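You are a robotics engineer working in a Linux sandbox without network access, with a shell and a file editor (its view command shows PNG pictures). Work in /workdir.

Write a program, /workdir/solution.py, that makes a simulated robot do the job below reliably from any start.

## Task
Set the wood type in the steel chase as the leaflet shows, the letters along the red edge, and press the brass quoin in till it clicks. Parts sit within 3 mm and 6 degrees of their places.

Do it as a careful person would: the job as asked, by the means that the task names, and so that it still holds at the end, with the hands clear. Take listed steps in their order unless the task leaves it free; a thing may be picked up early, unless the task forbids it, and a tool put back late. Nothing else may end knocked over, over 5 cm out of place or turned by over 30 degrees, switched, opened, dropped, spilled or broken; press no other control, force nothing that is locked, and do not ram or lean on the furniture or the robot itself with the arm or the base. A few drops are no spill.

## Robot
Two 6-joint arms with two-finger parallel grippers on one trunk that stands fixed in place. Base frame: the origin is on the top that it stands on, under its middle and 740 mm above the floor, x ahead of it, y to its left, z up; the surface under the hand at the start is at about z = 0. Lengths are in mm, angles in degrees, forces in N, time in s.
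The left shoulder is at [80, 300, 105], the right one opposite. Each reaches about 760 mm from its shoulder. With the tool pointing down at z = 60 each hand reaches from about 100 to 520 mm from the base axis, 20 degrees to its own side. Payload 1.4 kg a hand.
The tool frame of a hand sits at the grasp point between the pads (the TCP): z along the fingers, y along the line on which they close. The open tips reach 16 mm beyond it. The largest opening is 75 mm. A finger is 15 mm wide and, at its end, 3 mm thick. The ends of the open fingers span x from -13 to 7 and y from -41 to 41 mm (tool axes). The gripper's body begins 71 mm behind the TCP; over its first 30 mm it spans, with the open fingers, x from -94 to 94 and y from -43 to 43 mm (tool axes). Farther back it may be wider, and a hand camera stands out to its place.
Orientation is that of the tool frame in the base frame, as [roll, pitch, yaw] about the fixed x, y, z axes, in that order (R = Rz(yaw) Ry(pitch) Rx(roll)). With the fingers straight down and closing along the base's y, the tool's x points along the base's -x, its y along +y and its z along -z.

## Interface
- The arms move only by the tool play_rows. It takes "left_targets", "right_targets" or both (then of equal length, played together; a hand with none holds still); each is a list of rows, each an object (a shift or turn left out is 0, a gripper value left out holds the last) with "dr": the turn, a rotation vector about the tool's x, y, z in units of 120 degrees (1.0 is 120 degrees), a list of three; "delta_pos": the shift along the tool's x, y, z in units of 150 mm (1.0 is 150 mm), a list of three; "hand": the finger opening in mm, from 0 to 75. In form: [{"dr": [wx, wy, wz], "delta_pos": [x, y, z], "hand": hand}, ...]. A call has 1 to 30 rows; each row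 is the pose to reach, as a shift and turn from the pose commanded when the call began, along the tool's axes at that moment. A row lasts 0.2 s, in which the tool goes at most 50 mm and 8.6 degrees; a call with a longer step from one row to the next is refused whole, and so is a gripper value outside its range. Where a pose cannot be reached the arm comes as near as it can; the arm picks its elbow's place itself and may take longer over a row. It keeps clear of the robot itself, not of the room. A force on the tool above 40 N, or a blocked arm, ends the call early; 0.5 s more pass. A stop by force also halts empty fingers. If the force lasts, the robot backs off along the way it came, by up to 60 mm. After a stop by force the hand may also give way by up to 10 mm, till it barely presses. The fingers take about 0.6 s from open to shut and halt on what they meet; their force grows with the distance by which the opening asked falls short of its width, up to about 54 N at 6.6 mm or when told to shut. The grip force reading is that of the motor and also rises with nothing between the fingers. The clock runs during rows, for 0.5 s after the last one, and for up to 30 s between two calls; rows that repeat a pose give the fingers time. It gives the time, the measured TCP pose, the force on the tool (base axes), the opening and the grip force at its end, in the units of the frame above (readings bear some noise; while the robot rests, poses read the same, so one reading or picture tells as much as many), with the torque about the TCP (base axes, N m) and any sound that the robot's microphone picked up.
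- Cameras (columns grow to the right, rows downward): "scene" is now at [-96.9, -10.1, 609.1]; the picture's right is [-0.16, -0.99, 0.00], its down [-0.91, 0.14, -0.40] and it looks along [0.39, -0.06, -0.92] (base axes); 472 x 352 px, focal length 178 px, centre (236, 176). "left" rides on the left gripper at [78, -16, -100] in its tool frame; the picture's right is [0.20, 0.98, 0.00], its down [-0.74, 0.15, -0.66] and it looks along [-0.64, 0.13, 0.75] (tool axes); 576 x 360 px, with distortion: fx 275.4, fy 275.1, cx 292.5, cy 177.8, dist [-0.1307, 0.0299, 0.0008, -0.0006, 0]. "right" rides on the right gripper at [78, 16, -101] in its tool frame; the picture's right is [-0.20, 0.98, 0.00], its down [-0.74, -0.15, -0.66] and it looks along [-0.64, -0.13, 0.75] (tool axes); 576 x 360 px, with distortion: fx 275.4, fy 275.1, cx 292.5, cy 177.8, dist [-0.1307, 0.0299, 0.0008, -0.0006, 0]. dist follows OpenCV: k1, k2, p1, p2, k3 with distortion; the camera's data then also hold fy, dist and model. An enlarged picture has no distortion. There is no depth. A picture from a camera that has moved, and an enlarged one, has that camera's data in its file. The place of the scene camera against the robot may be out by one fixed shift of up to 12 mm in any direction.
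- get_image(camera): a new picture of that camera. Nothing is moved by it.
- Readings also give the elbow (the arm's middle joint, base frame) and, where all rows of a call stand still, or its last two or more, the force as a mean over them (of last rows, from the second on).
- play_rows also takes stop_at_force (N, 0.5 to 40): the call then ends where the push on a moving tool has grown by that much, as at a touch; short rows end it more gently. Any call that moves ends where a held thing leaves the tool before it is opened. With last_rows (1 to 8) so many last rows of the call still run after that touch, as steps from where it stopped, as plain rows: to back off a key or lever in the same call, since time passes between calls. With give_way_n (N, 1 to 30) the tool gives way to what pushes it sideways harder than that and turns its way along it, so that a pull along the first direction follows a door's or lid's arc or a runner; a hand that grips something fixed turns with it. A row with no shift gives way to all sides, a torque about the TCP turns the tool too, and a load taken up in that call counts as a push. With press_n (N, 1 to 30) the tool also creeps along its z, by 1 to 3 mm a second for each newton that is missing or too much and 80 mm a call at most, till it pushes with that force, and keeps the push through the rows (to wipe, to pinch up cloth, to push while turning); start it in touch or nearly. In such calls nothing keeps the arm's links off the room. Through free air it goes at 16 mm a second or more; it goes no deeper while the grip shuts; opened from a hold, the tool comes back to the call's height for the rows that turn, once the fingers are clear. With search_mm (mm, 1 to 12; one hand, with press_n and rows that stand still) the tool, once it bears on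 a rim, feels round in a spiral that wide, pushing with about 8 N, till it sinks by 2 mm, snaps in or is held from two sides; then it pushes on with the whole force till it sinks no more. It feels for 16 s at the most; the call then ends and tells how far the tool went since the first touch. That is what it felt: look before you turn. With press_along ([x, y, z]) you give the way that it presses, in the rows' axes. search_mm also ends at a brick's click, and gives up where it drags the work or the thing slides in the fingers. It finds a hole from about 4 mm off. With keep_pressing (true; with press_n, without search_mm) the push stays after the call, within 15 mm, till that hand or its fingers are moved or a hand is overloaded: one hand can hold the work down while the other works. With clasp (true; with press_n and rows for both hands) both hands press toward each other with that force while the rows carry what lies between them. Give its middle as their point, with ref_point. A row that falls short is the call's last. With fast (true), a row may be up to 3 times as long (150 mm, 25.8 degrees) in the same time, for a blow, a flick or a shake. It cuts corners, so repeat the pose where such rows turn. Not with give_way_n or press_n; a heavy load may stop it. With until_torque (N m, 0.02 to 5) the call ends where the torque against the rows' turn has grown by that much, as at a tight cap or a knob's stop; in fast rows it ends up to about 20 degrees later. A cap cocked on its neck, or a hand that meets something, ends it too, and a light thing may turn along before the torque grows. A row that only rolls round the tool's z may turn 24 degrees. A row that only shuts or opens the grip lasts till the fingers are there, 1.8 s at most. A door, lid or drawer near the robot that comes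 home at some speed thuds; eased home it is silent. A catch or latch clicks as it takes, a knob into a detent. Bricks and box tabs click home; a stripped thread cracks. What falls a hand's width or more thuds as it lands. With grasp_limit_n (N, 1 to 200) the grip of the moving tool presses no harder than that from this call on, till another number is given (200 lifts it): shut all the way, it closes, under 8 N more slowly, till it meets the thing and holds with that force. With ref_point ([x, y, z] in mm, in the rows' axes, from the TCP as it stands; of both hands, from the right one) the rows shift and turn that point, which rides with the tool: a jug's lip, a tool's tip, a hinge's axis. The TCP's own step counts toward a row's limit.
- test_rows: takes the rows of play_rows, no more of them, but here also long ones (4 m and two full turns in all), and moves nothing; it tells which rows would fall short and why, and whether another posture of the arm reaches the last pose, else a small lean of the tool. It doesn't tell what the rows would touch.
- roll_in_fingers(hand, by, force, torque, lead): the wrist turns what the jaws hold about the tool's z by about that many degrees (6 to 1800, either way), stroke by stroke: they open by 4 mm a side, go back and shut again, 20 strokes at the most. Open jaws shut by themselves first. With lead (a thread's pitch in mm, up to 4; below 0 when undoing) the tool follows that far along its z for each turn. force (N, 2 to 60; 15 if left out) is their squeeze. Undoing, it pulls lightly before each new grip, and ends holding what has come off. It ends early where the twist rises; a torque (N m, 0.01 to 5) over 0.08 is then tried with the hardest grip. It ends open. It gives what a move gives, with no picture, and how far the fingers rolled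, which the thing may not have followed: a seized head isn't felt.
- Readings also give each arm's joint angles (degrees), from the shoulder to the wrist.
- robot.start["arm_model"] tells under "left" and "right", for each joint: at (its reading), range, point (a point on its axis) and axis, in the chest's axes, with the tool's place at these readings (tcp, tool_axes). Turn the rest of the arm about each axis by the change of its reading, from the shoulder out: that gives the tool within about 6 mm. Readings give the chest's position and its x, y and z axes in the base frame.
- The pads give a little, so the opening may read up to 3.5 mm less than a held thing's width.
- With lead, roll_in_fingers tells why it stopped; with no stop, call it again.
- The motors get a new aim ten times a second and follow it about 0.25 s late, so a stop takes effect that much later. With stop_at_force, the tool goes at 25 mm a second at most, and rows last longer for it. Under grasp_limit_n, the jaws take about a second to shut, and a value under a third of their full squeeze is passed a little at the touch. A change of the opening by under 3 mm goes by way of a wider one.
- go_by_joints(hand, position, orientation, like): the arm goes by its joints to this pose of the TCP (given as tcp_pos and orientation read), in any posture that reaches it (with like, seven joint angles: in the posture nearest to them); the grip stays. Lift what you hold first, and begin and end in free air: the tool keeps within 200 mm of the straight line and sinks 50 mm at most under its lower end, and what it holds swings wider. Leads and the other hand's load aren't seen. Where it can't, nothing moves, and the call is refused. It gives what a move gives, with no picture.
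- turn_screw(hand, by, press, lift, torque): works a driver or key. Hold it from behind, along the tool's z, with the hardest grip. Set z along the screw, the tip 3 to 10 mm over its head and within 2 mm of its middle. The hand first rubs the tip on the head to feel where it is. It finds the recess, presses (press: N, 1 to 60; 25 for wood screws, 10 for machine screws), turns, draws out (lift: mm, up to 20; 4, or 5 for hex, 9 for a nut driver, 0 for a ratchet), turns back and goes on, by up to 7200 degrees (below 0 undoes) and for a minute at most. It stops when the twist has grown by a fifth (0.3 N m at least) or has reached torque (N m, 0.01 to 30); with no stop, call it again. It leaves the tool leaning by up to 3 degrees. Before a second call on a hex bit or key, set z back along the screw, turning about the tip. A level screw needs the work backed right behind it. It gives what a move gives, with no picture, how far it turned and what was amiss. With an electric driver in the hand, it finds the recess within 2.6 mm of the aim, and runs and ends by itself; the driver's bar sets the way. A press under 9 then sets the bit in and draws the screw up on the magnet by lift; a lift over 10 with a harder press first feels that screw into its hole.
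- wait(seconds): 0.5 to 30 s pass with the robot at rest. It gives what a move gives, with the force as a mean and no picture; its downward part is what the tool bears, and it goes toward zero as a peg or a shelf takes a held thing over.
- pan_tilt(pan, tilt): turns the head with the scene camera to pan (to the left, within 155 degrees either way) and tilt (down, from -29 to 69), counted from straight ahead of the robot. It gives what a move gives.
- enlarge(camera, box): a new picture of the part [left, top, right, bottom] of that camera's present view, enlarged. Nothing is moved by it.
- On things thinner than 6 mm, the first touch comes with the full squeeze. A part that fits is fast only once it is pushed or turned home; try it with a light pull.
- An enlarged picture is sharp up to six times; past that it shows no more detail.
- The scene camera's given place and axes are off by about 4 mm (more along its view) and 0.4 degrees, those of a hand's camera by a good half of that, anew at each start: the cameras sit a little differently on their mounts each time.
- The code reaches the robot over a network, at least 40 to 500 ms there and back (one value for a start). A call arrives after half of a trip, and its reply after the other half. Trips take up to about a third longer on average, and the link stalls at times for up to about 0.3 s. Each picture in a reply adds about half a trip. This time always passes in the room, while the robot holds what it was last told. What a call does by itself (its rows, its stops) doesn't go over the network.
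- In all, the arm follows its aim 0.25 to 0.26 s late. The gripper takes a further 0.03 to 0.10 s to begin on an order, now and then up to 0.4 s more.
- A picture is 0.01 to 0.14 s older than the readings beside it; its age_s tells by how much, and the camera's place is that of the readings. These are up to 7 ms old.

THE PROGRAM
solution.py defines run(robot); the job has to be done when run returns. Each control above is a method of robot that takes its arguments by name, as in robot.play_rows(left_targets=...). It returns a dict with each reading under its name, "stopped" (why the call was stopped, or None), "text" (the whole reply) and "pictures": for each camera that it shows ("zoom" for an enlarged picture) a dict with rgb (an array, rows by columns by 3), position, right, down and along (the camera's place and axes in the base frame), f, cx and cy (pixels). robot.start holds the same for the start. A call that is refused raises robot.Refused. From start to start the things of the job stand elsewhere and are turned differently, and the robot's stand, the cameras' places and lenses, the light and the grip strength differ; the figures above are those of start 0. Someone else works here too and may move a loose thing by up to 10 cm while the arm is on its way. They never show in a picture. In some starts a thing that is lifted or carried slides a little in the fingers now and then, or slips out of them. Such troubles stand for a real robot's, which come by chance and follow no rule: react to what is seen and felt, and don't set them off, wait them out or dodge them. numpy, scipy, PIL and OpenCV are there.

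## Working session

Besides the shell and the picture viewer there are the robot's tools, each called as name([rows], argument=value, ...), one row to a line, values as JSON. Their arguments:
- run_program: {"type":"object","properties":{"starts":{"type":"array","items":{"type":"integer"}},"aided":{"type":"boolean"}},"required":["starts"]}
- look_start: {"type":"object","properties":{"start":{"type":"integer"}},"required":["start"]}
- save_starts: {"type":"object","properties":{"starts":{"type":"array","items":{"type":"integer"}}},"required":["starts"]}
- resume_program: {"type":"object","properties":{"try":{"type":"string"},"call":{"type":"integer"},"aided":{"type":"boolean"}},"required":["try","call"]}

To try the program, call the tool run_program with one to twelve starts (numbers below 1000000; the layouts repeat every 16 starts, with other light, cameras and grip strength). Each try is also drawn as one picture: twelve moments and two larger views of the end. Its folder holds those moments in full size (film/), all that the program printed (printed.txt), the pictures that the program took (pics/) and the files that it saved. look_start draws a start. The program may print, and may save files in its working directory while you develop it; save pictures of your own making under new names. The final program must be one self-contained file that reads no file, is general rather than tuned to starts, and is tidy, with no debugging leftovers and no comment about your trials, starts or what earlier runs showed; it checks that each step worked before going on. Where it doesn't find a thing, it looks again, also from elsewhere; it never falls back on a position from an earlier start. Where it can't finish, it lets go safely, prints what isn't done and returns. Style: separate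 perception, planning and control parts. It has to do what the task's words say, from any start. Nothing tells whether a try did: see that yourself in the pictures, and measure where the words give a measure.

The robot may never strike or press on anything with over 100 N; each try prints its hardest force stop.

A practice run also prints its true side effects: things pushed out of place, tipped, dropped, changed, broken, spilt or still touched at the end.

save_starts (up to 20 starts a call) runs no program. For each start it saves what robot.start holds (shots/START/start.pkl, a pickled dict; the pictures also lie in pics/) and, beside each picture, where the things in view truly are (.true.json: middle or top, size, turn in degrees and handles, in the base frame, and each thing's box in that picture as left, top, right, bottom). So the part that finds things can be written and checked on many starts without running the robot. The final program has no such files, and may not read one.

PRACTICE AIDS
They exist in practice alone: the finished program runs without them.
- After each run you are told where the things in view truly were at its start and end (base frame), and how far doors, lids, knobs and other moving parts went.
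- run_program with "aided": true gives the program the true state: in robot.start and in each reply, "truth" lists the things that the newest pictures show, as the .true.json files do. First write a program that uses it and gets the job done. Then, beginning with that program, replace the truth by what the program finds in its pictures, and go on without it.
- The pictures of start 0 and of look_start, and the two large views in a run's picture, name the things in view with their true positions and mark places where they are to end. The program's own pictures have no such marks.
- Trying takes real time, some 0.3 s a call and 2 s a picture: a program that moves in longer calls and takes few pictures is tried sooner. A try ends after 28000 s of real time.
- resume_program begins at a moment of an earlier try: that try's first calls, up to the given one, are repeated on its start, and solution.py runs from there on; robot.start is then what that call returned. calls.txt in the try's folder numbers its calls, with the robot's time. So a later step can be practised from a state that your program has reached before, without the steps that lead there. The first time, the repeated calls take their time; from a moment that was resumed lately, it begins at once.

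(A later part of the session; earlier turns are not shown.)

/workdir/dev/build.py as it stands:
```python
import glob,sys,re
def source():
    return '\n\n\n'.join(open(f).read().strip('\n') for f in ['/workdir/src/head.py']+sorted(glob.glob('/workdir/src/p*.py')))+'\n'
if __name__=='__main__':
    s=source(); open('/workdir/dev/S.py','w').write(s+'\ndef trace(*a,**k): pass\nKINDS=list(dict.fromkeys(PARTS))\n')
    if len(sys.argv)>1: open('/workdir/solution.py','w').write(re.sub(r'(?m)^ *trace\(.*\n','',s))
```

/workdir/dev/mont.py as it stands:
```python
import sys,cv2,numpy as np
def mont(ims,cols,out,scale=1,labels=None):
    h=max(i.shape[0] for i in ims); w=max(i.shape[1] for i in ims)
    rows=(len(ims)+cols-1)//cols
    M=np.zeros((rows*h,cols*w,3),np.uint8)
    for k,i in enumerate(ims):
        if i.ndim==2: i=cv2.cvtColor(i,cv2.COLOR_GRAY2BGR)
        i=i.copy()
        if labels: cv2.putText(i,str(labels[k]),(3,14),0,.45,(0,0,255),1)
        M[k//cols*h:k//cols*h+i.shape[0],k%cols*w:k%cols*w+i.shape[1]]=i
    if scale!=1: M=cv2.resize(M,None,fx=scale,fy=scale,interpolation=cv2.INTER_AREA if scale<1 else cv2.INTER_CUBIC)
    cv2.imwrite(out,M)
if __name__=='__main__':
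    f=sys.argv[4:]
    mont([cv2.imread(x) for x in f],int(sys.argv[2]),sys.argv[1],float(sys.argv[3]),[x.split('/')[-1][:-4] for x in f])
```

```bash
cd /workdir
ls runs/066_start143 runs/066_start143/pics | head -30; ls runs/066_start143/pics | wc -l; cat src/pa_job.py
```

```text
runs/066_start143:
calls.txt
film
film.png
pics
printed.txt
solution.py

runs/066_start143/pics:
000_left.json
000_left.png
000_right.json
000_right.png
000_scene.json
000_scene.png
006_scene.json
006_scene.png
007_zoom.json
007_zoom.png
008_zoom.json
008_zoom.png
009_zoom.json
009_zoom.png
010_zoom.json
010_zoom.png
011_zoom.json
011_zoom.png
012_zoom.json
012_zoom.png
013_zoom.json
486
# ======================================================================================
# The job: what to do next, as judged by what is seen
# ======================================================================================


def attempt(action, *arguments):
    """Does something and tells whether that went well; nothing that goes wrong in it ends the job."""
    try:
        action(*arguments)
    except Exception as error:
        print(f"Going on after this: {error}.")
        trace('TROUBLE', error, error=error)
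        return False
    return True


class Job:
    """Fills the slots of the forme in their order."""

    PATIENCE = 30           # steps that one slot may take
    ASIDE = (0, -50, 55)    # how far the arms are turned outward for a survey

    def __init__(self, robot):
        self.arms = [Arm(robot, side) for side in ("left", "right")]
        self.eyes = Eyes(robot, self.arms)
        self.hands = Hands(self.arms, self.eyes)
        self.barred = []        # grasps that were tried for this slot: arm, tool pose
        self.steps, self.pushes, self.checks = Counter(), Counter(), Counter()      # at each count of set parts
        self.mishaps = 0        # steps in a row that went wrong
        self.looks = 0          # that were taken in search of a part since one was last in a hand
        self.is_check_due = False

    @property
    def scene(self):
        return self.eyes.scene

    @property
    def count(self):
        return len(self.scene.placed) if self.scene else 0

    @property
    def slot(self):
        return self.scene.due if self.scene else SLOTS[0]

    @property
    def candidates(self):
        """The loose parts of the kind that is due, once the chase is found too."""
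        return [part for part in self.scene.loose if part.kind is self.slot.kind] if self.scene and self.scene.chase else []

    def _fold(self, near, far):
        """Has the arms park turned outward by these angles: those that stand by the mat, and the others."""
        middle = self.scene.mat.pose[1, 3] if self.scene else 0
        self.hands.parks = {arm: arm.kinematics.folded(arm.outward * (near if arm.outward * middle > -30 else far))
                            for arm in self.arms}

    def _survey(self, outward):
        self._fold(outward, 0)
        self.hands.park(self.arms)
        self.eyes.survey()

    def take_stock(self):
        """Surveys the table, with the arms turned aside in other ways while they may hide something."""
        for outward in self.ASIDE:
            attempt(self._survey, outward)
            if self.scene and self.scene.chase and not self.scene.missing:
                return

    def _looks(self):
        """Ever wider looks: about the hand, into the slot, from the head, at what is in doubt, and all over."""
        if self.hands.active and self.scene.chase:
            yield partial(self.hands.scan, self.hands.active.pose[:3, 3])
            yield lambda: self.hands.look_into(self.setter(), self.slot)
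        yield from (partial(self._survey, outward) for outward in self.ASIDE)
        if self.scene:
            yield from (partial(self.hands.scan, part.middle) for part in self.scene.doubtful)
            spots = list(apply(self.scene.mat.pose, raster((-190, -60, 80), range(-350, 351, 140), [0])))
            while spots:
                spots.sort(key=lambda spot: np.sum(norm(self.scene.unseen - spot, axis=1) < 100))
                yield partial(self.hands.scan, spots.pop())

    def search(self):
        """Looks till the chase and the part that is due are found; after a false find, it goes on from there."""
        for look in itertools.islice(self._looks(), min(self.looks, 5), None):
            self.looks += 1
            attempt(look)
            if self.candidates:
                return
        self.looks = 0
        self.steps[self.count] += self.PATIENCE // 3
        raise Trouble(f"the {self.slot.kind.name if self.scene and self.scene.chase else 'chase'} isn't to be seen")

    def plan(self, part, slot):
        """The part to move next, and how: this one or, where no hand gets at it, one in its way."""
        def movers():
            yield part, slot
            yield from ((other, None) for other in blockers(self.scene, self.hands.parks, part, slot, self.barred))

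        for mover, goal in movers():
            for near, far in ((25, 0), (60, 60)):
                self._fold(near, far)
                move = Planner(self.scene, self.hands.parks, mover, goal, self.barred).next_move()
                if move:
                    return mover, move
        self.barred = []
        self.scene.loose.remove(part)
        self.hands.scan(part.middle)
        raise Trouble(f"no hand can take hold of the {part.kind.name}")

    def move(self, part, slot):
        part, move = self.plan(part, slot)
        arm = move.grasp.arm
        trace('== move', part.kind.name, part.middle.round(), arm.side, 'set' if move.rest is None else apply(move.rest, part.kind.middle).round(), round(move.cost, 1), 'lean', round(lean_of(part.pose @ move.grasp.pose)), move.grasp.skew)
        if arm not in self.hands.calibrated:
            self.hands.take_turn(arm)       # what it learns there may call for another plan
            return
        self.barred.append((arm, move.grasp.tool_at(part.pose)))
        self.hands.pick(part, move.grasp)
        if arm.held:
            self.looks = 0
        if arm.held and move.rest is None:
            self.pushes[self.count], self.is_check_due = 0, self.count > 0      # unless it is seen to be in
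            self.hands.set_part(arm, slot)
            self.is_check_due &= not any(map(self.scene.is_in_chase, self.candidates))
        elif arm.held:
            self.is_check_due = self.count > 0 and self.scene.is_in_chase(part)
            self.hands.put_down(arm, move.rest, move.grasp.opening)

    def put_away(self, arm, slot):
        """Frees a hand whose move went wrong."""
        part = replace(arm.held, pose=arm.pose @ arm.held.pose)
        grasp = Grasp(arm, inverse(arm.held.pose), np.ptp(arm.held.corners[:, 1]), opening=75)
        for goal in (slot if slot and slot.kind is part.kind else None, None) if self.mishaps < 4 else ():
            move = Planner(self.scene, self.hands.parks, part, goal).next_rest(grasp)
            if move:
                return self.hands.put_down(arm, move.rest, move.grasp.opening)
        return self.hands.drop_gently(arm)

    def setter(self):
        """The arm that works best at the slot that is due."""
        setters = setting_costs(Space(self.scene, self.hands.parks), self.scene.chase, self.arms, self.slot)
        if not setters:
            raise Trouble("no arm reaches the chase")
        return min(setters, key=lambda arm: setters[arm] - 2 * (arm is self.hands.active))

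    def check_row(self):
        """Makes sure of the last row; after a few tries it is left as it is."""
        self.checks[self.count] += 1
        if self.checks[self.count] <= 6:
            self.hands.check_row()
        else:
            print(f"The {PARTS[self.count - 1].name} and its row couldn't be made sure of.")
        self.is_check_due = False

    def work_on(self, part, slot):
        """Brings a part one step nearer to its slot, or counts it as set."""
        scene, pushes = self.scene, self.pushes[self.count]
        lag, holds = slot.lag(part, scene.chase), slot.holds(part, scene.chase)
        trace('step', self.count, part.kind.name, lag and round(lag, 1), pushes)
        if slot.overhang(part, scene.chase):
            self.hands.push_off_bar(self.setter(), part, slot)
        elif slot.lies_flat(part, scene.chase):
            self.hands.stand_up(self.setter(), part, slot)
        elif lag is None or pushes >= 3 and not holds:
            is_blocked = part.kind is QUOIN and pushes > 0      # it comes out, to show what is under it
            strays = [other for other in scene.loose if (other is not part or is_blocked) and scene.is_in_chase(other)]
            self.move(*((strays[-1], None) if strays else (part, slot)))
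        elif pushes < 3 and part.kind is QUOIN and not (pushes and holds and self.hands.clicked):
            self.pushes[self.count] += 1
            self.hands.press(self.setter(), part, slot)
        elif pushes < 3 and part.kind is not QUOIN and lag > (2 if slot.row else 3.5):
            self.pushes[self.count] += 1
            self.hands.push_home(self.setter(), part, slot)
        else:
            scene.loose.remove(part)
            scene.placed.append(part)
            self.barred, self.is_check_due = [], slot.ends_row and not (slot.kind is QUOIN and self.hands.clicked)

    def remoteness(self, part):
        """How far a part is from the slot that is due; a doubtful one counts as much farther."""
        return norm(self.slot.offset(part, self.scene.chase)[:3]) * (1 if part.is_sure else 4)

    def step(self):
        """Does the one thing that is due."""
        holding = [arm for arm in self.arms if arm.held]
        if holding:
            self.put_away(holding[0], self.slot)
        elif self.is_check_due:
            self.check_row()
        elif not self.candidates:
            self.search()
        else:
            self.work_on(min(self.candidates, key=self.remoteness), self.slot)

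    def recover(self):
        """Brings the working hand clear after a step that went wrong."""
        for arm in self.arms:
            arm.is_synced = False       # a stop resets the commanded poses of both
        arm = self.hands.active
        if arm:
            arm.relax()
            self.hands.rise(arm)
            if self.mishaps > 2 and not arm.held:
                self.hands.park([arm])

    def finish(self):
        """Lets go, clears the hands, and tells what isn't done."""
        for arm in self.arms:
            if arm.held:
                attempt(self.put_away, arm, None)
            if arm.held:
                attempt(self.hands.drop_gently, arm)
        self._fold(25, 0)
        attempt(self.hands.park, self.arms)
        if self.slot:
            print("Not done. Not set:", ", ".join(kind.name for kind in PARTS[self.count:]))
        elif not self.hands.clicked:
            print("Not sure to be done: the quoin was pressed down, but no click was heard.")
        else:
            print("The forme is set, and the quoin has clicked.")

    def run(self):
        for arm in self.arms:
            arm.sync()
        self.take_stock()
        while self.steps[self.count] < self.PATIENCE and (self.slot or self.is_check_due):
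            self.steps[self.count] += 1
            self.mishaps = 0 if attempt(self.step) else self.mishaps + 1
            if self.mishaps:
                attempt(self.recover)
        self.finish()


def run(robot):
    Job(robot).run()
```

```bash
cd /workdir && cat src/p9_hands.py; cat dev/stub.sh; cat dev/mm.py
```

```text
# ======================================================================================
# Control: taking, setting, pushing and pressing parts
# ======================================================================================


class Hands:
    """The two arms, of which one works while the other is folded away."""

    SIDE_GAPS = (3.5, 6.5, 3.5, 6.5, 6)         # in each row, between a part that comes down and its left neighbour
    ROW_GAPS = (2.5, 10.5, 9.5, 8.3, 0.5)       # and the row before; a finger has to fit in there

    def __init__(self, arms, eyes):
        self.arms, self.eyes = arms, eyes
        self.parks = {arm: arm.angles for arm in arms}
        self.active = None
        self.calibrated = set()
        self.trails = {arm: [] for arm in arms}     # the ways that each has gone since it was parked

    @property
    def scene(self):
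        return self.eyes.scene

    @property
    def clicked(self):
        """Whether a click was heard since the last part was brought to the chase."""
        return any("snap" in sound or "click" in sound for arm in self.arms for sound in arm.heard)

    def space(self, without=None):
        return Space(self.scene, {arm: arm.angles for arm in self.arms}, without)

    def _free_way(self, arm, target, opening):
        carried = apply(arm.held.pose, arm.held.kind.edges.points[::3]) if arm.held else None
        routes = self.space().routes(arm, target, arm.opening if opening is None else opening, carried)
        return next(filter(arm.can_follow, routes), None)

    def _travel(self, arm, target, opening=None, may_retrace=False):
        """Goes to a pose by a free way; to find one, it may have to go back the way it came."""
        trail = self.trails[arm]
        while (path := self._free_way(arm, target, opening)) is None:
            if not (may_retrace and trail):
                raise Trouble(f"the {arm.side} arm has no free way")
            arm.run_joints(trail.pop()[::-1])
        trail.append([arm.angles, *path])
        arm.run_joints(path, opening=opening)
        if not arm.is_synced:
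            arm.sync()

    def park(self, arms):
        for arm in sorted(arms, key=lambda arm: arm is not self.active):
            if np.abs(arm.angles - self.parks[arm]).max() < 4:
                continue
            if self.scene:
                self._travel(arm, arm.pose_at(self.parks[arm]), may_retrace=not arm.held)
                self.trails[arm].clear()
            else:
                arm.run_joints(arm.kinematics.sweep(arm.angles, self.parks[arm]))

    def go(self, arm, target, opening=None):
        """Takes a free way to a pose, after the other arm has made room."""
        self.take_turn(arm)
        self._travel(arm, target, opening)

    def take_turn(self, arm):
        """Has the other arm make room, and calibrates this one before its first work."""
        self.park([other for other in self.arms if other is not arm])
        self.active = arm
        if arm not in self.calibrated:
            self._calibrate(arm)

    def _calibrate(self, arm):
        """Measures over the bare mat how the camera sits on the hand, and where the hand truly is."""
        self.calibrated.add(arm)
        for spot in clear_spots(self.scene, arm):
            way = unit((spot - arm.kinematics.points[0]) * [1, 1, 0])
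            tool = pose_of(spot - 40 * way + 85 * EZ, upright(180 + angle_about(EZ, EX, way)))
            if self.space().pose_cost(arm, tool, 75) < math.inf:
                self._travel(arm, tool, 75)
                if self.eyes.find_fingers(arm):
                    break
        self.eyes.look(arm)

    def scan(self, spot):
        """Has a hand's camera look over the table about a spot."""
        spot = np.r_[spot[:2], MAT_TOP]
        for arm, tool in viewpoints(self.space(), self.arms, spot)[:1]:
            self.go(arm, tool, 75)
            self.eyes.scan(arm, spot)

    def rise(self, arm):
        """Lifts the hand, with what it holds, clear of the things on the table."""
        points = np.vstack([hand_points(round(arm.opening))] + ([arm.held.corners] if arm.held else []))
        rise = CARRY - apply(arm.pose, points)[:, 2].min()
        if rise > 2:
            inward = unit((arm.kinematics.points[0] - arm.pose[:3, 3]) * [1, 1, 0])
            tops = [shifted(arm.pose, rise * EZ + pull * inward) for pull in (0, 8, 16, 30)]
            arm.glide(max(tops, key=lambda top: min(arm.kinematics.room(arm.solve(top, 3)), 2)), pace=16)

    def pick(self, part, grasp):
        """Takes a part, unless it turns out to lie otherwise than the grasp was planned for."""
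        arm = grasp.arm
        self.go(arm, hover_over(grasp.tool_at(part.pose)), grasp.first_opening)
        seen = self.eyes.inspect(arm, part)
        if not seen or seen.kind is not part.kind or np.greater(gap_between(part.pose, seen.pose), (8, 10)).any():
            return
        tool = grasp.tool_at(seen.pose)
        if self.space(seen).pose_cost(arm, tool, grasp.first_opening) == math.inf:
            return
        if not arm.can_follow([arm.angles_for(tool)]):
            raise Trouble(f"the {arm.side} arm can't reach the {part.kind.name}")
        for tolerance in (2.8, 3.5):
            arm.settle(backed(tool, 16), 1.5)
            if arm.settle(tool, pace=6) < tolerance:
                break
        else:
            raise Trouble(f"the hand didn't get to the {part.kind.name}")
        x, _, z, _, swing, _ = step_between(np.eye(4), inverse(tool) @ arm.pose)
        arm.grip(0)
        trace('gripped', arm.opening, grasp.width, arm.reply[arm.side + '_gripper_force'])
        if not -3.5 < arm.opening - grasp.width < 1.5:
            arm.grip(grasp.first_opening)
            raise Trouble(f"the fingers didn't close on the {part.kind.name}")
        arm.held = replace(seen, pose=inverse(grasp.pose @ pose_of([x, 0, z], turn(EY * swing))))
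        self.scene.loose.remove(seen)
        self.rise(arm)

    def let_go(self, arm, opening):
        """Opens in two stages, since a quick release can tip a thin part over."""
        arm.relax()
        part, arm.held = replace(arm.held, pose=arm.pose @ arm.held.pose), None
        self.scene.loose.append(part)
        for stage in (arm.opening + 3.5, max(opening, arm.opening + 7)):
            arm.grip(min(stage, 75))
        return part

    def put_down(self, arm, rest, opening):
        """Leaves the held part on the mat, to be taken again."""
        def tool_at_rest():
            pose = put_down_pose(arm.held.kind, rest, inverse(arm.held.pose), self.scene.ground)
            if pose is None:
                raise Trouble(f"the {arm.held.kind.name} has turned in the fingers")
            return pose @ inverse(arm.held.pose)

        self.go(arm, shifted(tool_at_rest(), EZ * (CARRY - MAT_TOP)))
        whole = self.eyes.look(arm)
        self.eyes.measure_held(arm, whole)
        self.eyes.review(whole, rest[:3, 3])
        tool, space = tool_at_rest(), self.space()
        if space.pose_cost(arm, tool, opening) == math.inf or not space.has_room(arm.held.kind, rest):
            raise Trouble(f"the place for the {arm.held.kind.name} isn't free")
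        arm.settle(shifted(tool, EZ * 5))
        arm.glide(shifted(tool, -EZ * 2), pace=3, free=False)
        part = self.let_go(arm, opening)
        x, y, _ = part.middle - apply(rest, part.kind.middle)
        part.pose = shifted(rest, [x, y, 0])
        arm.glide(backed(tool, 14), hover_over(tool), pace=16)

    def drop_gently(self, arm):
        """Lowers the held part onto what lies under it, and lets go."""
        points = apply(arm.pose, np.vstack([hand_points(round(arm.opening)), arm.held.kind.edges.at(arm.held.pose).points]))
        arm.glide(shifted(arm.pose, -EZ * (points[:, 2] - self.space().heights(points)).min()), pace=5, free=False)
        self.let_go(arm, min(arm.opening + 10, 75))
        self.rise(arm)

    def _by_slot(self, arm, slot, right, near, up, tilt=0.0):
        """The tool's pose that has the held part so far off its slot, with its right end raised by a tilt."""
        pivot = pose_of(-EX * slot.kind.width / 2)
        pose = slot.pose @ pose_of([right, -near, up]) @ pivot @ pose_of(rotation=turn(-EY * tilt)) @ inverse(pivot)
        return self.scene.chase.pose @ pose @ inverse(arm.held.pose)

    def _off_slot(self, arm, slot):
        """The step from a slot to the held part."""
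        return slot.offset(replace(arm.held, pose=arm.pose @ arm.held.pose), self.scene.chase)

    def _lower(self, arm, slot, side, gap):
        """Lowers the held part beside its slot and slides it to the left; tells whether it got down."""
        kind, at, offset = slot.kind, partial(self._by_slot, arm, slot), partial(self._off_slot, arm, slot)
        level, tilt = (12 if slot.ends_row else 4.5, 0) if kind.is_block else (3, 5)
        if kind is QUOIN:       # its foot passes the strip's top with a wide berth
            arm.settle(at(side, gap + 4, 27, tilt))
            arm.settle(at(side, gap + 4, 12.5, tilt), 1.5, pace=5)
            arm.glide(at(side, gap, 12.5, tilt), pace=2)
        else:
            arm.settle(at(side, gap, 27, tilt))
        arm.settle(at(side, gap, level, tilt), pace=5)
        if offset()[2] > level + tilt + 4:
            return False
        arm.glide(at(-3, gap, level, tilt), at(-2.5, gap, level), at(-1.5, gap, -4), pace=2, free=False)
        for right, up in ((-2.5, -9), (0, -14)):
            if offset()[2] > (7 if kind is QUOIN else 1.5):
                trace('deeper', round(offset()[2], 1), arm.force)
                arm.glide(at(right, gap, up), pace=2, free=False)
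        trace('down', offset().round(1), arm.force)
        return offset()[2] < (9 if kind is QUOIN else 3.5)

    def set_part(self, arm, slot):
        """Stands the held part in the chase, against its left neighbour."""
        kind, scene, at = slot.kind, self.scene, partial(self._by_slot, arm, slot)
        if kind.reversible and arm.held.pose[0, 0] * arm.outward > 0:
            arm.held.pose = arm.held.pose @ HALF_TURN
        side, gap = self.SIDE_GAPS[slot.row], self.ROW_GAPS[slot.row]
        if kind.is_block and slot.pose[0, 3] - kind.width / 2 > 1 - OPENING[0] / 2:
            side += max(SLOTS[len(scene.placed) - 1].offset(scene.placed[-1], scene.chase)[0], 0)
        for each in self.arms:
            each.heard = []
        for extra in range(3):
            self.go(arm, at(side, gap, CARRY - MAT_TOP))
            self.eyes.measure_held(arm, self.eyes.see_chase(arm))
            if arm.held.score < 0.4 or not can_set(arm, kind, inverse(arm.held.pose)):
                raise Trouble(f"the {kind.name} has shifted in the fingers")
            if gap_between(arm.pose, at(side, gap, CARRY - MAT_TOP))[0] > 15:
                continue
            if self._lower(arm, slot, side + extra, gap):
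                break
            arm.relax()
            self.rise(arm)
        else:
            raise Trouble(f"the {kind.name} doesn't go into its place")
        room = -self._off_slot(arm, slot)[1]
        if not slot.row:
            arm.glide(at(-1.5, gap, -1), at(-1.5, -2, -1), pace=2, free=False)
        elif kind is STRIP and room < 6.8:      # the far finger needs more to open
            arm.glide(at(0, 2 * gap - room, -1), pace=2, free=False)
            trace('WIDER', room, self._off_slot(arm, slot).round(1), arm.force)
        part = self.let_go(arm, kind.depth + 7)
        arm.glide(shifted(arm.pose, EZ * 40), pace=20)
        self.eyes.check(arm, part, slot)

    def look_into(self, arm, slot):
        """Looks whether a part that went missing stands in its slot."""
        part = Thing(slot.kind, self.scene.chase.pose @ slot.pose)
        self.go(arm, shifted(part.pose @ setting_grasps(arm, slot.kind)[0].pose, EZ * 45), 75)
        self.scene.loose.append(part)
        self.eyes.check(arm, part, slot)

    def _pusher(self, arm, x, y, up):
        """The tool's pose that has the near one of the open fingers at a point of the chase; the far one is raised."""
        facing = -arm.outward
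        rotation = turn(EX * 18) @ tool_axes(-EY * facing, -EZ)
        return self.scene.chase.pose @ pose_of([x, y, up] - rotation @ [0, facing * 37.5, TIP], rotation)

    def push_home(self, arm, part, slot):
        """Slides a part toward the red edge with one finger."""
        x, y = slot.pose[:2, 3] + slot.offset(part, self.scene.chase)[:2] - [0, part.kind.depth / 2]
        home, at = slot.pose[1, 3] - part.kind.depth / 2, partial(self._pusher, arm, x)
        self.go(arm, at(y - 8, 38), 75)
        self.eyes.look(arm)
        arm.settle(at(y - 8, 29))
        if arm.settle(at(y - 3, WALL + 3), pace=5) < 4:
            arm.glide(at(min(y + 0.5, home), 7.5), at(home + 2.5, 7.5), pace=2, free=False)
            trace('pushed', step_between(at(home, 7.5), arm.pose).round(1), arm.force)
            arm.glide(at(home - 3, 8), at(home - 3, 28), at(home - 3, 52), pace=6, free=False)
            part.pose = self.scene.chase.pose @ slot.pose
        else:
            arm.glide(shifted(arm.pose, EZ * 35), pace=6)
        self.eyes.check(arm, part, slot)

    def stand_up(self, arm, part, slot):
        """Pinches a strip that lies flat against the row before it, and levers it up there with one finger."""
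        at, edge = partial(self._pusher, arm, 0), slot.pose[1, 3] + STRIP.depth / 2 - STRIP.height
        y = max(apply(inverse(self.scene.chase.pose), part.corners)[:, 1].min() - 5, 3 - OPENING[1] / 2)
        self.go(arm, at(y, 38), 75)
        self.eyes.look(arm)
        for shift in (0, 1, -1, 2):     # a finger that finds no room behind the strip drags it to the row
            arm.settle(at(y + shift, WALL + 4), pace=5)
            arm.glide(at(y + shift, FLOOR), at(edge + 5, FLOOR), pace=1.5, free=False)
            trace('behind', step_between(at(edge, 0), arm.pose).round(1), arm.force)
            if step_between(at(edge, FLOOR), arm.pose)[2] < STRIP.depth - 1.5:
                break
            arm.glide(at(edge + 3, WALL + 8), pace=5, free=False)
        else:
            raise Trouble("no finger gets behind the strip")
        for up, pace in ((4, 3), (18, 3), (21, 2), (24, 2)):
            arm.glide(at(edge + 25, up), pace=pace, free=False)
            trace('lever', up, step_between(at(edge, 0), arm.pose).round(1), arm.force)
        arm.glide(at(edge + 4, 38), pace=6, free=False)
        part.pose = self.scene.chase.pose @ shifted(slot.pose, -4 * EY)
        self.push_home(arm, part, slot)

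    def push_off_bar(self, arm, part, slot):
        """Pushes the end of a strip that rides on a bar inward with the shut fingers, till it drops."""
        overhang = slot.overhang(part, self.scene.chase)
        y = slot.pose[1, 3] + slot.offset(part, self.scene.chase)[1]

        def at(beyond, up):
            x = math.copysign(OPENING[0] / 2 + beyond, overhang)
            return self.scene.chase.pose @ pose_of([x, y, WALL + up + TIP], tool_axes(-EX, -EZ))

        start = abs(overhang) + 16
        self.go(arm, at(start, 32), 0)
        self.eyes.look(arm)
        arm.settle(at(start, 3), pace=6)
        arm.glide(at(3, 3), pace=2, free=False)
        trace('nudged', step_between(at(6, 3), arm.pose).round(1), arm.force)
        arm.glide(at(12, 4), at(12, 40), pace=6, free=False)
        part.pose = self.scene.chase.pose @ shifted(slot.pose, EY * (y - slot.pose[1, 3]))

    def check_row(self):
        """Looks at the last row from the robot's side."""
        views = side_views(Space(self.scene, self.parks), self.arms, self.scene.chase, SLOTS[len(self.scene.placed) - 1])
        _, arm, tool = min(views, key=lambda view: view[0] - 2 * (view[1] is self.active))
        self.go(arm, tool, 75)
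        self.eyes.check_row(arm)

    def press(self, arm, part, slot):
        """Presses on the quoin with the shut fingers, harder and harder till it clicks."""
        def at(up):
            return self.scene.chase.pose @ slot.pose @ pose_of(EZ * (QUOIN.height + up + TIP), tool_axes(EY * arm.outward, -EZ))

        self.go(arm, at(35), 0)
        arm.settle(at(slot.offset(part, self.scene.chase)[2] + 6))
        for depth in range(0, 49, 8):
            arm.glide(at(-depth), pace=3, free=False)
            trace('press', depth, step_between(at(0), arm.pose).round(1), arm.force)
            if self.clicked or arm.force[2] > 25:
                break
        arm.glide(at(10), at(45), pace=6, free=False)
        part.pose = self.scene.chase.pose @ slot.pose
#!/bin/bash
# dev/stub.sh [checkpoint]
cd /workdir; python3 dev/build.py
CK=None; [ -n "$1" ] && CK="'/workdir/$1'"
printf "import sys\nsys.path.insert(0,'/workdir/dev')\nimport dbg\ndef run(robot): dbg.main(robot,$CK,${2:-None},${3:-1e9})\n" > solution.py
import sys,cv2
from mont import mont
# mm.py cols run:n run:n ...
ims=[]
for a in sys.argv[2:]:
    d,n=a.split(':'); im=cv2.imread(f'/workdir/runs/{d}/dbg/{int(n):03d}.jpg'); im=cv2.resize(im,(576,round(im.shape[0]*576/im.shape[1])))
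    cv2.putText(im,a,(5,15),0,.5,(255,255,255),1); ims.append(im)
H=max(i.shape[0] for i in ims); ims=[cv2.copyMakeBorder(i,0,H-i.shape[0],0,0,cv2.BORDER_CONSTANT) for i in ims]
mont(ims,int(sys.argv[1]),'/workdir/pics/a.png',1)
```

View /workdir/runs/066_start143/film.png

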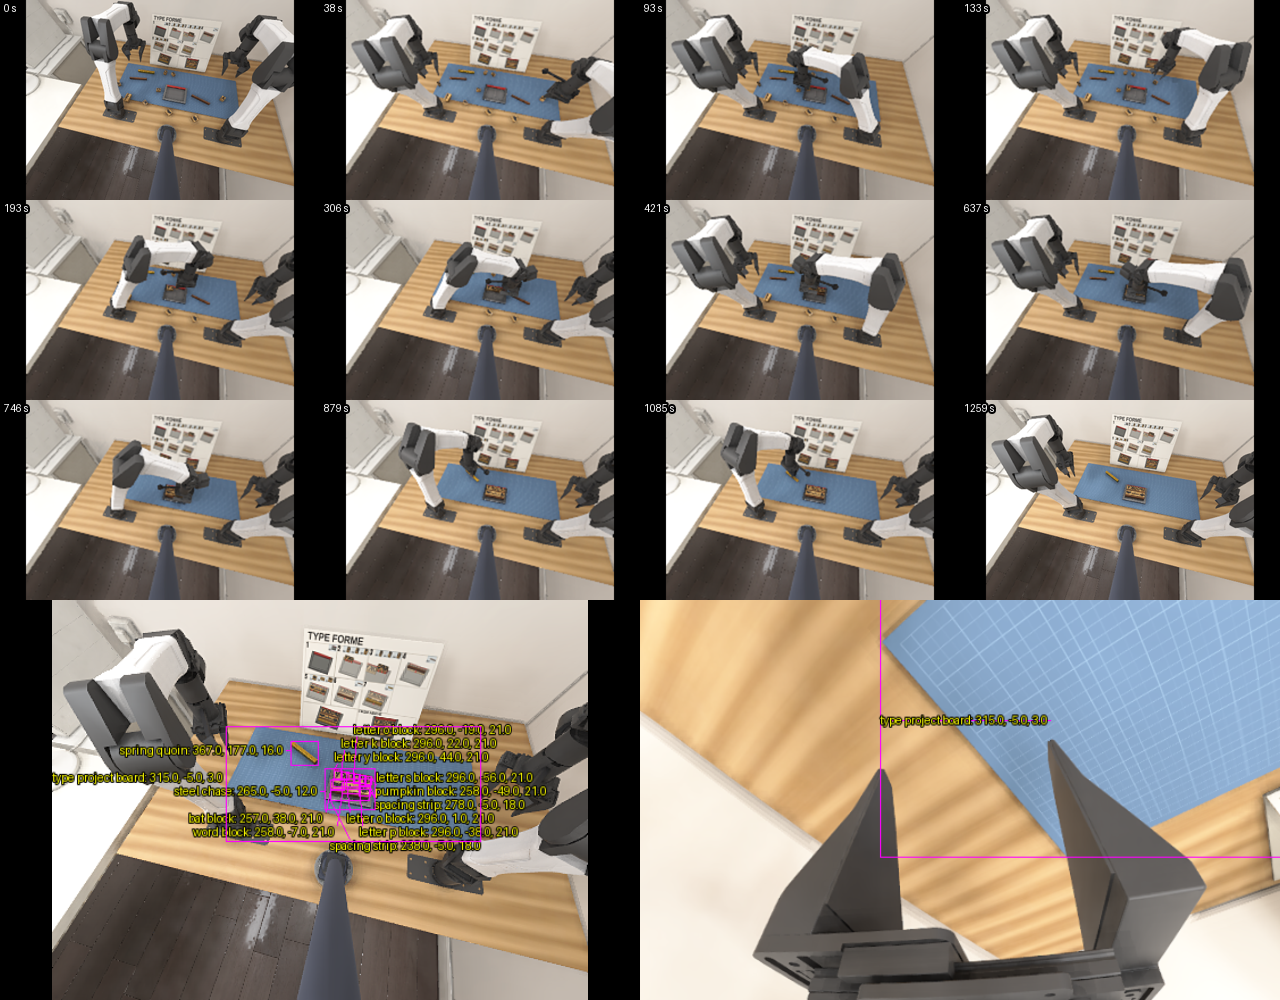

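```bash
cd /workdir && cat src/p8_eyes.py; ls runs/066_start143/pics/*.png | tail -70 | xargs -n1 basename | tr '\n' ' '; grep -n "def can_set" -A22 src/p6_plans.py; cat dev/dbg.py
```

```text
# ======================================================================================
# Control: taking pictures, and keeping the scene and the arms' models up to date
# ======================================================================================


class Eyes:
    """Looks through the head's camera and those of the hands."""

    SHARP = 1.7     # pixels per mm that it takes to tell the parts apart

    def __init__(self, robot, arms):
        self.robot, self.arms = robot, arms
        self.scene = None
        self.head = None        # the true pose of the scene camera
        self.casts = {}         # of each hand's camera, from its first picture of the mat

    def _enlarged(self, camera, whole, corner, size):
        view = take_picture(self.robot, camera, [*corner, *(corner + size)])
        view.pose = whole.pose
        match_exposure(view, whole)
        return view

    def _tiles(self, camera, whole, points):
        """Enlarged pictures that cover some points of a whole one."""
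        pixels = np.clip(whole.project(points), 0, whole.size)
        size = np.round(whole.size / np.clip(self.SHARP / whole.scale(points.mean(0)), 1, 6))
        low = np.minimum(pixels.min(0), whole.size - size)
        high = np.maximum(pixels.max(0) - size, low)
        counts = np.ceil((high - low) / (size - 2)).astype(int) + 1
        return [self._enlarged(camera, whole, corner, size) for corner in raster(*map(np.linspace, low, high, counts))]

    def _hide_arms(self, view):
        for arm in self.arms:
            for start, end, radius in arm.kinematics.bones(arm.angles):
                view.hide(np.vstack([start + BALL * (radius + 10), end + BALL * (radius + 10)]))

    def _hide_hand(self, arm, view, with_part=True):
        tool = view.pose @ inverse(arm.mount)
        for hull in hand_hulls(arm.opening):
            view.hide(apply(tool, hull))
        if with_part and arm.held:
            view.hide((apply(tool, arm.held.corners)[:, None] + 2 * BALL).reshape(-1, 3))

    def survey(self):
        """Goes over the whole table with the scene camera."""
        whole = take_picture(self.robot, "scene")
        if self.scene:
            whole.pose = self.head
        self._hide_arms(whole)
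        mat = self.scene.mat.pose if self.scene else sight_mat(whole)
        if mat is None:
            return
        low, high = (0, mat[1, 3] - 500), (TABLE[1][0], mat[1, 3] + 500)
        tiles = self._tiles("scene", whole, box_corners([*low, 0], [*high, 30]))
        for tile in tiles:
            self._hide_arms(tile)
        if not self.scene:
            mat = find_mat(whole, tiles, mat)
            if mat is None:
                return
            self.scene, self.head = Scene(mat), whole.pose
        top = top_view(tiles, low, high, LEVEL, 1.5)
        self.scene.take_in(top)
        trace('survey', len(tiles), [k.name for k in self.scene.missing], pic=(top, self.scene.things))

    def look(self, arm):
        """A picture by the arm's camera; where the mat shows, the arm learns its true pose from it."""
        view = arm.view()
        view.cast = self.casts.get(arm, view.cast)
        self._hide_hand(arm, view)
        expected, doubt = view.eye.copy(), arm.model.error_doubt(arm.angles, arm.senses)[:2, :2]
        camera = locate_on_grid([view], self.scene.mat.pose)
        if camera is not None:
            view.pose, self.casts[arm] = camera, view.cast
            anchored = anchor(view, self.scene, expected, doubt)
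            arm.fix(view.pose, anchored)
        trace('look', arm.side, ((view.eye - expected).round(1), anchored) if camera is not None else 'NOT LOCATED')
        return view

    def zoom(self, arm, whole, points, with_part=True):
        """An enlarged picture of some points of the hand's last view."""
        pixels = whole.project(points)
        size = np.round(np.clip(max((np.ptp(pixels, axis=0) + 40) / whole.size), 0.25, 1) * whole.size)
        corner = np.clip((pixels.min(0) + pixels.max(0) - size) / 2, 0, whole.size - size)
        view = self._enlarged(arm.side, whole, corner, size)
        self._hide_hand(arm, view, with_part)
        return view

    def _top(self, views, spot, reach):
        return top_view(views, spot[:2] - reach, spot[:2] + reach, LEVEL, 1.5)

    def review(self, whole, spot):
        """Brings the parts about a spot up to date."""
        if whole.pose[2, 2] < -0.4:
            self.scene.review(self._top([whole], spot, 130), whole)

    def scan(self, arm, spot):
        """Looks closely over the area about a spot."""
        whole = self.look(arm)
        tiles = self._tiles(arm.side, whole, spot + box_corners([-90, -90, 0], [90, 90, 0]))
        for tile in tiles:
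            self._hide_hand(arm, tile)
        top = self._top([whole, *tiles], spot, 130)
        self.scene.take_in(top)
        trace('scan', spot.round(), len(tiles), [k.name for k in self.scene.missing], pic=(top, self.scene.things))

    def find_fingers(self, arm):
        """Measures how the camera sits on the hand, by the open fingers; they need a plain background."""
        view = self.zoom(arm, arm.view(), apply(arm.pose, box_corners([0, -50, 0], [10, 50, 32])))
        view.pose = arm.given_mount
        mount = mount_from_fingers(view, arm.opening)
        if mount is not None:
            arm.mount = mount
        trace('fingers', arm.side, None if mount is None else step_between(arm.given_mount, mount)[:3].round(1))
        return mount is not None

    def inspect(self, arm, part):
        """Measures a loose part from close by, and reviews what lies about it.
        Gives the part that is found in its place, if any."""
        scene, whole = self.scene, self.look(arm)
        scene.loose.remove(part)
        ground, others = scene.ground, scene.things
        view = self.zoom(arm, whole, part.corners)
        rough = fit_resting(whole, part.kind, part.pose, ground, others, 3)
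        seen = fit_resting(view, part.kind, rough.pose, ground, others, 1.2)
        trace('inspect', part.kind.name, round(seen.score, 2), step_between(part.pose, seen.pose).round(1), pic=(view, [seen]))
        if seen.score < 0.85 or seen.tilt > 45 or not seen.kind.is_block:
            rival = identify(Finder(self._top([whole, view], part.middle, 110), ground), whole, part.middle, scene, seen)
            rival = best_of([rival, fit_resting(view, rival.kind, rival.pose, ground, others, 1.2)])
            trace('rival', rival.kind.name, round(rival.score, 2), step_between(part.pose, rival.pose).round(1), pic=(whole, [rival]))
            if rival.score > seen.score + 0.04:
                seen = rival
        if seen.kind is S and seen.is_sure and seen.tilt < 45:
            seen = right_way_round(view, seen)
        if seen.score > 0.48 and scene.admits(seen):
            scene.loose.append(seen)
        seen.range = 0      # the whole picture has nothing to add
        self.review(whole, part.middle)
        return seen if seen in scene.loose else None

    def measure_held(self, arm, whole):
        """Fits the part in the fingers anew."""
        tool = whole.pose @ inverse(arm.mount)
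        view = self.zoom(arm, whole, apply(tool, arm.held.corners), with_part=False)
        seen = fit_held(view, arm.held.kind, tool, tool @ arm.held.pose)
        trace('held', seen.kind.name, round(seen.score, 2), arm.opening, pic=(view, [seen]))
        arm.held = replace(seen, pose=inverse(tool) @ seen.pose)

    def see_chase(self, arm):
        """Measures the chase anew; gives the picture."""
        scene, whole = self.scene, self.look(arm)
        seen = fit_chase(whole, scene.chase.pose, scene.around(scene.chase))
        trace('chase', round(seen.score, 2), step_between(scene.chase.pose, seen.pose).round(2), pic=(whole, [seen]))
        if seen.score < 0.42:
            seen = find_chase(self._top([whole], scene.chase.middle, 200))
            if seen is None:
                raise Trouble("the chase isn't where it was")
        scene.move_chase(seen)
        return whole

    def _keep(self, seen, whole):
        """Goes by a fit in the chase where it is good enough; else looks for what is there."""
        if seen.score > 0.42:
            self.scene.loose.append(seen)
        else:
            self.review(whole, seen.middle)

    def check(self, arm, part, slot):
        """Measures a part that was left in or near its slot; it is forgotten where it doesn't show."""
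        scene, whole = self.scene, self.see_chase(arm)
        scene.loose.remove(part)
        view = self.zoom(arm, whole, part.corners)
        seen = fit_in_chase(view, part, slot, scene)
        trace('check', part.kind.name, round(seen.score, 2), slot.offset(seen, scene.chase).round(1), pic=(view, [seen]))
        self._keep(seen, whole)

    def check_row(self, arm):
        """Looks for strays in the chase, and measures the last row anew. A part that has left its slot
        counts as loose again, as do those after it."""
        scene, whole = self.scene, self.see_chase(arm)
        view = self.zoom(arm, whole, scene.chase.corners)
        find_parts(Finder(self._top([view], scene.chase.middle, 90), scene.ground), view, scene)
        filled = SLOTS[:len(scene.placed)]
        trace('row', pic=(view, scene.placed))
        for index, (part, slot) in enumerate(zip(scene.placed, filled)):
            if slot.row < filled[-1].row:
                continue
            if part.kind.is_block:
                seen = fit_in_chase(view, part, slot, scene)
            else:
                seen = fit_from_the_side(view, part.kind, scene.chase.pose @ slot.pose, scene.around(part))
            trace('   in row', part.kind.name, round(seen.score, 2), slot.offset(seen, scene.chase).round(1))
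            if seen.score < (0.5 if part.kind is QUOIN else 0.3) or not slot.holds(seen, scene.chase):
                scene.loose += scene.placed[index + 1:]
                del scene.placed[index:]
                self._keep(seen, whole)
                return
680_left.png 681_zoom.png 689_left.png 690_zoom.png 696_left.png 697_zoom.png 709_left.png 710_zoom.png 713_left.png 714_zoom.png 722_left.png 723_zoom.png 728_left.png 729_zoom.png 741_left.png 742_zoom.png 745_left.png 746_zoom.png 754_left.png 755_zoom.png 767_left.png 768_zoom.png 780_left.png 781_zoom.png 786_left.png 787_zoom.png 798_left.png 799_zoom.png 802_left.png 803_zoom.png 813_left.png 814_zoom.png 826_left.png 827_zoom.png 837_left.png 838_zoom.png 843_left.png 844_zoom.png 855_left.png 856_zoom.png 859_left.png 860_zoom.png 868_left.png 869_zoom.png 878_left.png 879_zoom.png 887_left.png 888_zoom.png 893_left.png 894_zoom.png 906_left.png 907_zoom.png 916_left.png 917_zoom.png 930_left.png 931_zoom.png 934_left.png 935_zoom.png 947_left.png 948_zoom.png 958_left.png 959_zoom.png 962_left.png 963_zoom.png 972_left.png 973_zoom.png 986_left.png 987_zoom.png 990_left.png 991_zoom.png 215:def can_set(arm, kind, grasp):
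216-    """Whether a hold, as it has turned out, is near enough to one for setting."""
217-    steps = [step_between(planned.pose, grasp) for planned in setting_grasps(arm, kind)]
218-    return any(abs(x) < (4 if kind.is_block else 15) and -3.5 < z < 5 and norm(swing) < 12 for x, _, z, *swing in steps)
219-
220-
221-def put_down_pose(kind, rest, grasp, ground):
222-    """How a part is held as it is let go to fall into a pose of rest; None where it wouldn't."""
223-    tool = rest @ grasp
224-    excess = lean_of(tool) - steepest(Thing(kind, rest))
225-    if excess > (18 if kind.is_block else 6):
226-        return None
227-    if excess > 0 and kind.is_block:
228-        rest = nudged(rest, np.r_[0, 0, 0, unit(np.cross(tool[:3, 2], -EZ)) * excess])
229-    return ground.rested(kind, rest)
230-
231-
232-class Planner:
233-    """Finds the fewest moves that bring a part to its slot or, with no slot, out of the way."""
234-
235-    EFFORT = 8000       # poses that are looked at for each number of moves
236-
237-    def __init__(self, scene, postures, part, slot, barred=()):
import S, cv2, numpy as np, os, time, pickle, traceback
np.set_printoptions(suppress=True,linewidth=200,precision=2)
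N=[0]; R=[None]; LIMIT=[1e9]
class Limit(BaseException): pass
def overlay(view,things):
    im=np.clip(view.rgb[...,::-1],0,255).astype(np.uint8).copy(); im[~view.clear]=(im[~view.clear]*[.8,.8,1]).astype(np.uint8)
    for th in things:
        for p in view.project(S.edges_in(view,th.kind,th.pose).points):
            if abs(p).max()<5000: cv2.circle(im,tuple(np.round(p).astype(int).tolist()),1,(0,255,0),-1)
    return im
def trace(*a,pic=None,error=None):
    tag=''
    if error is not None and not isinstance(error,S.Trouble): tag=traceback.format_exc()[-1200:]; print('BUG',tag)
    if pic:
        N[0]+=1; os.makedirs('dbg',exist_ok=True); tag=f'#{N[0]}'
        cv2.imwrite(f'dbg/{N[0]:03d}.jpg',overlay(*pic))
        v=pic[0]; w=object.__new__(S.View); w.__dict__={k:x for k,x in v.__dict__.items() if k not in('colours','tones','raw_tones','blue')}; w.rgb=np.clip(v.rgb,0,255).astype(np.uint8)
        sc=R[0].job.scene if R[0] and R[0].job else None
        pickle.dump((a,w,[(t.kind.name,t.pose) for t in pic[1]],sc and (sc.mat.pose,[(t.kind.name,t.pose,t.score) for t in sc.things],len(sc.placed))),open(f'dbg/{N[0]:03d}.pkl','wb'))
    with open('trace.txt','a') as f: print(f'[{R[0].n}]' if R[0] else '',*a,tag,file=f)
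class Count:
    def __init__(s,r): s.r=r; s.n=0; s.start=r.start; s.Refused=r.Refused; s.job=None; s.truth=None; R[0]=s
    def __getattr__(s,k):
        if k.startswith('__'): raise AttributeError(k)
        f=getattr(s.r,k)
        def g(**a):
            s.n+=1; r=f(**a); s.last=r
            if r.get('truth'): s.truth=r['truth']
            if 'time_s' in r: s.t=r['time_s']
            import re
            m=re.search(r'(?im)^.*(heard).*$',r.get('text',''))
            if m: trace('SOUND',m.group(0)[:200])
            if k=='test_rows' and 'short' in r['text']: trace('TEST',len(next(iter(a.values()))),r['text'][:330].replace('\n',' | '))
            if s.n>=LIMIT[0]: raise Limit()
            return r
        return g
KI={k.name:k for k in S.KINDS+[S.CHASE]}
class P(pickle.Pickler):
    def persistent_id(s,o):
        if isinstance(o,Count): return 'robot'
        if isinstance(o,S.Kind): return o.name
class U(pickle.Unpickler):
    def persistent_load(s,i): return R[0] if i=='robot' else KI[i]
_step=S.Job.step
def step(self):
    R[0].job=self; os.makedirs('ck',exist_ok=True)
    for a in self.arms: a.reply={k:v for k,v in a.reply.items() if k!='pictures'}
    with open(f'ck/{R[0].n}.pkl','wb') as f: P(f).dump(self)
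    return _step(self)
S.Job.step=step
S.trace=trace
def drops(p,kinds,tilt,seed):
    """emulate slips: let go somewhere in a carry"""
    rng=np.random.default_rng(seed); rj=S.Arm.run_joints; tv=S.Hands._travel; st={'n':0,'last':None}
    def travel(self,arm,target,opening=None,**k):
        if arm.held and (not kinds or arm.held.kind.name in kinds) and st.get(arm.held.kind.name,0)<1 and rng.random()<p:
            st[arm.held.kind.name]=st.get(arm.held.kind.name,0)+1; st['last']=arm
        return tv(self,arm,target,opening,**k)
    def run_joints(self,path,free=True,opening=None):
        if st['last'] is not self: return rj(self,path,free,opening)
        st['last']=None; path=list(path); k=int(rng.integers(1,len(path)+2)); path=(path+[path[-1]]*3)[:k+2]
        cm=[self.kinematics.forward(a+self.bias) for a in path][:28]
        if tilt and len(cm)<17:
            ax=np.array([1,0,0]) if not self.held.kind.is_block or rng.random()<.5 else np.array([0,1,0]); sg=rng.choice([-1,1])
            ex=[S.shifted(cm[-1],S.EZ*4*i)@S.pose_of(rotation=S.turn(ax*sg*6.5*i)) for i in range(1,7)]
            k=len(cm)+7; cm=cm+ex+[ex[-1]]*3+ex[-2::-2]; cm=cm[:len(cm)-3]
        rows=self._rows(cm,None); L=rows[self.side+'_targets']
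        for r in L[min(k,len(L))-1:]: r['hand']=self.opening+25
        r=self.robot.play_rows(**rows); self.command=cm[-1]; self.aim=self.goal=self.kinematics.solve(cm[-1])
        if r['stopped'] or 'short' in r['text']: self._take(r); self.sync(); trace('harness stop',r['stopped']); self.grip(self.opening+25)
        trace('DROP',self.held.kind.name,k,len(path))
        self.play([self.command],0)
    S.Hands._travel=travel; S.Arm.run_joints=run_joints
def upgrade(job):
    from collections import Counter
    if isinstance(job.steps,int): job.steps,job.pushes,job.checks,job.is_check_due=Counter(),Counter({job.count:job.pushes}),Counter(),False
    job.steps.clear(); job.eyes.__dict__.setdefault('casts',{}); job.__dict__.setdefault('mishaps',0); job.__dict__.setdefault('looks',0); job.hands.__dict__.setdefault('trails',{a:[] for a in job.arms})
def main(robot,ck=None,drop=None,limit=1e9):
    LIMIT[0]=limit
    if drop: drops(*(tuple(drop)+(False,))[:3],int(abs(robot.start['left_tcp_pos'][0]*10+robot.start['right_tcp_pos'][2]*1000)))
    robot=Count(robot); t0=time.process_time()
    try:
        if ck:
            job=U(open(ck,'rb')).load(); robot.n=int(os.path.basename(ck)[:-4]); upgrade(job)
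            sync=S.Arm.sync; cnt=[0]
            def skip(self):
                cnt[0]+=1
                if cnt[0]>2: sync(self)
            S.Job.take_stock=lambda s:None
            S.Arm.sync=skip; job.run()
        else: S.run(robot)
    except Limit: print('limit')
    except Exception: print(traceback.format_exc()[-1500:]); trace(traceback.format_exc())
    import resource; print('calls',robot.n,'cpu',round(time.process_time()-t0),'MB',resource.getrusage(0).ru_maxrss//1024)
```

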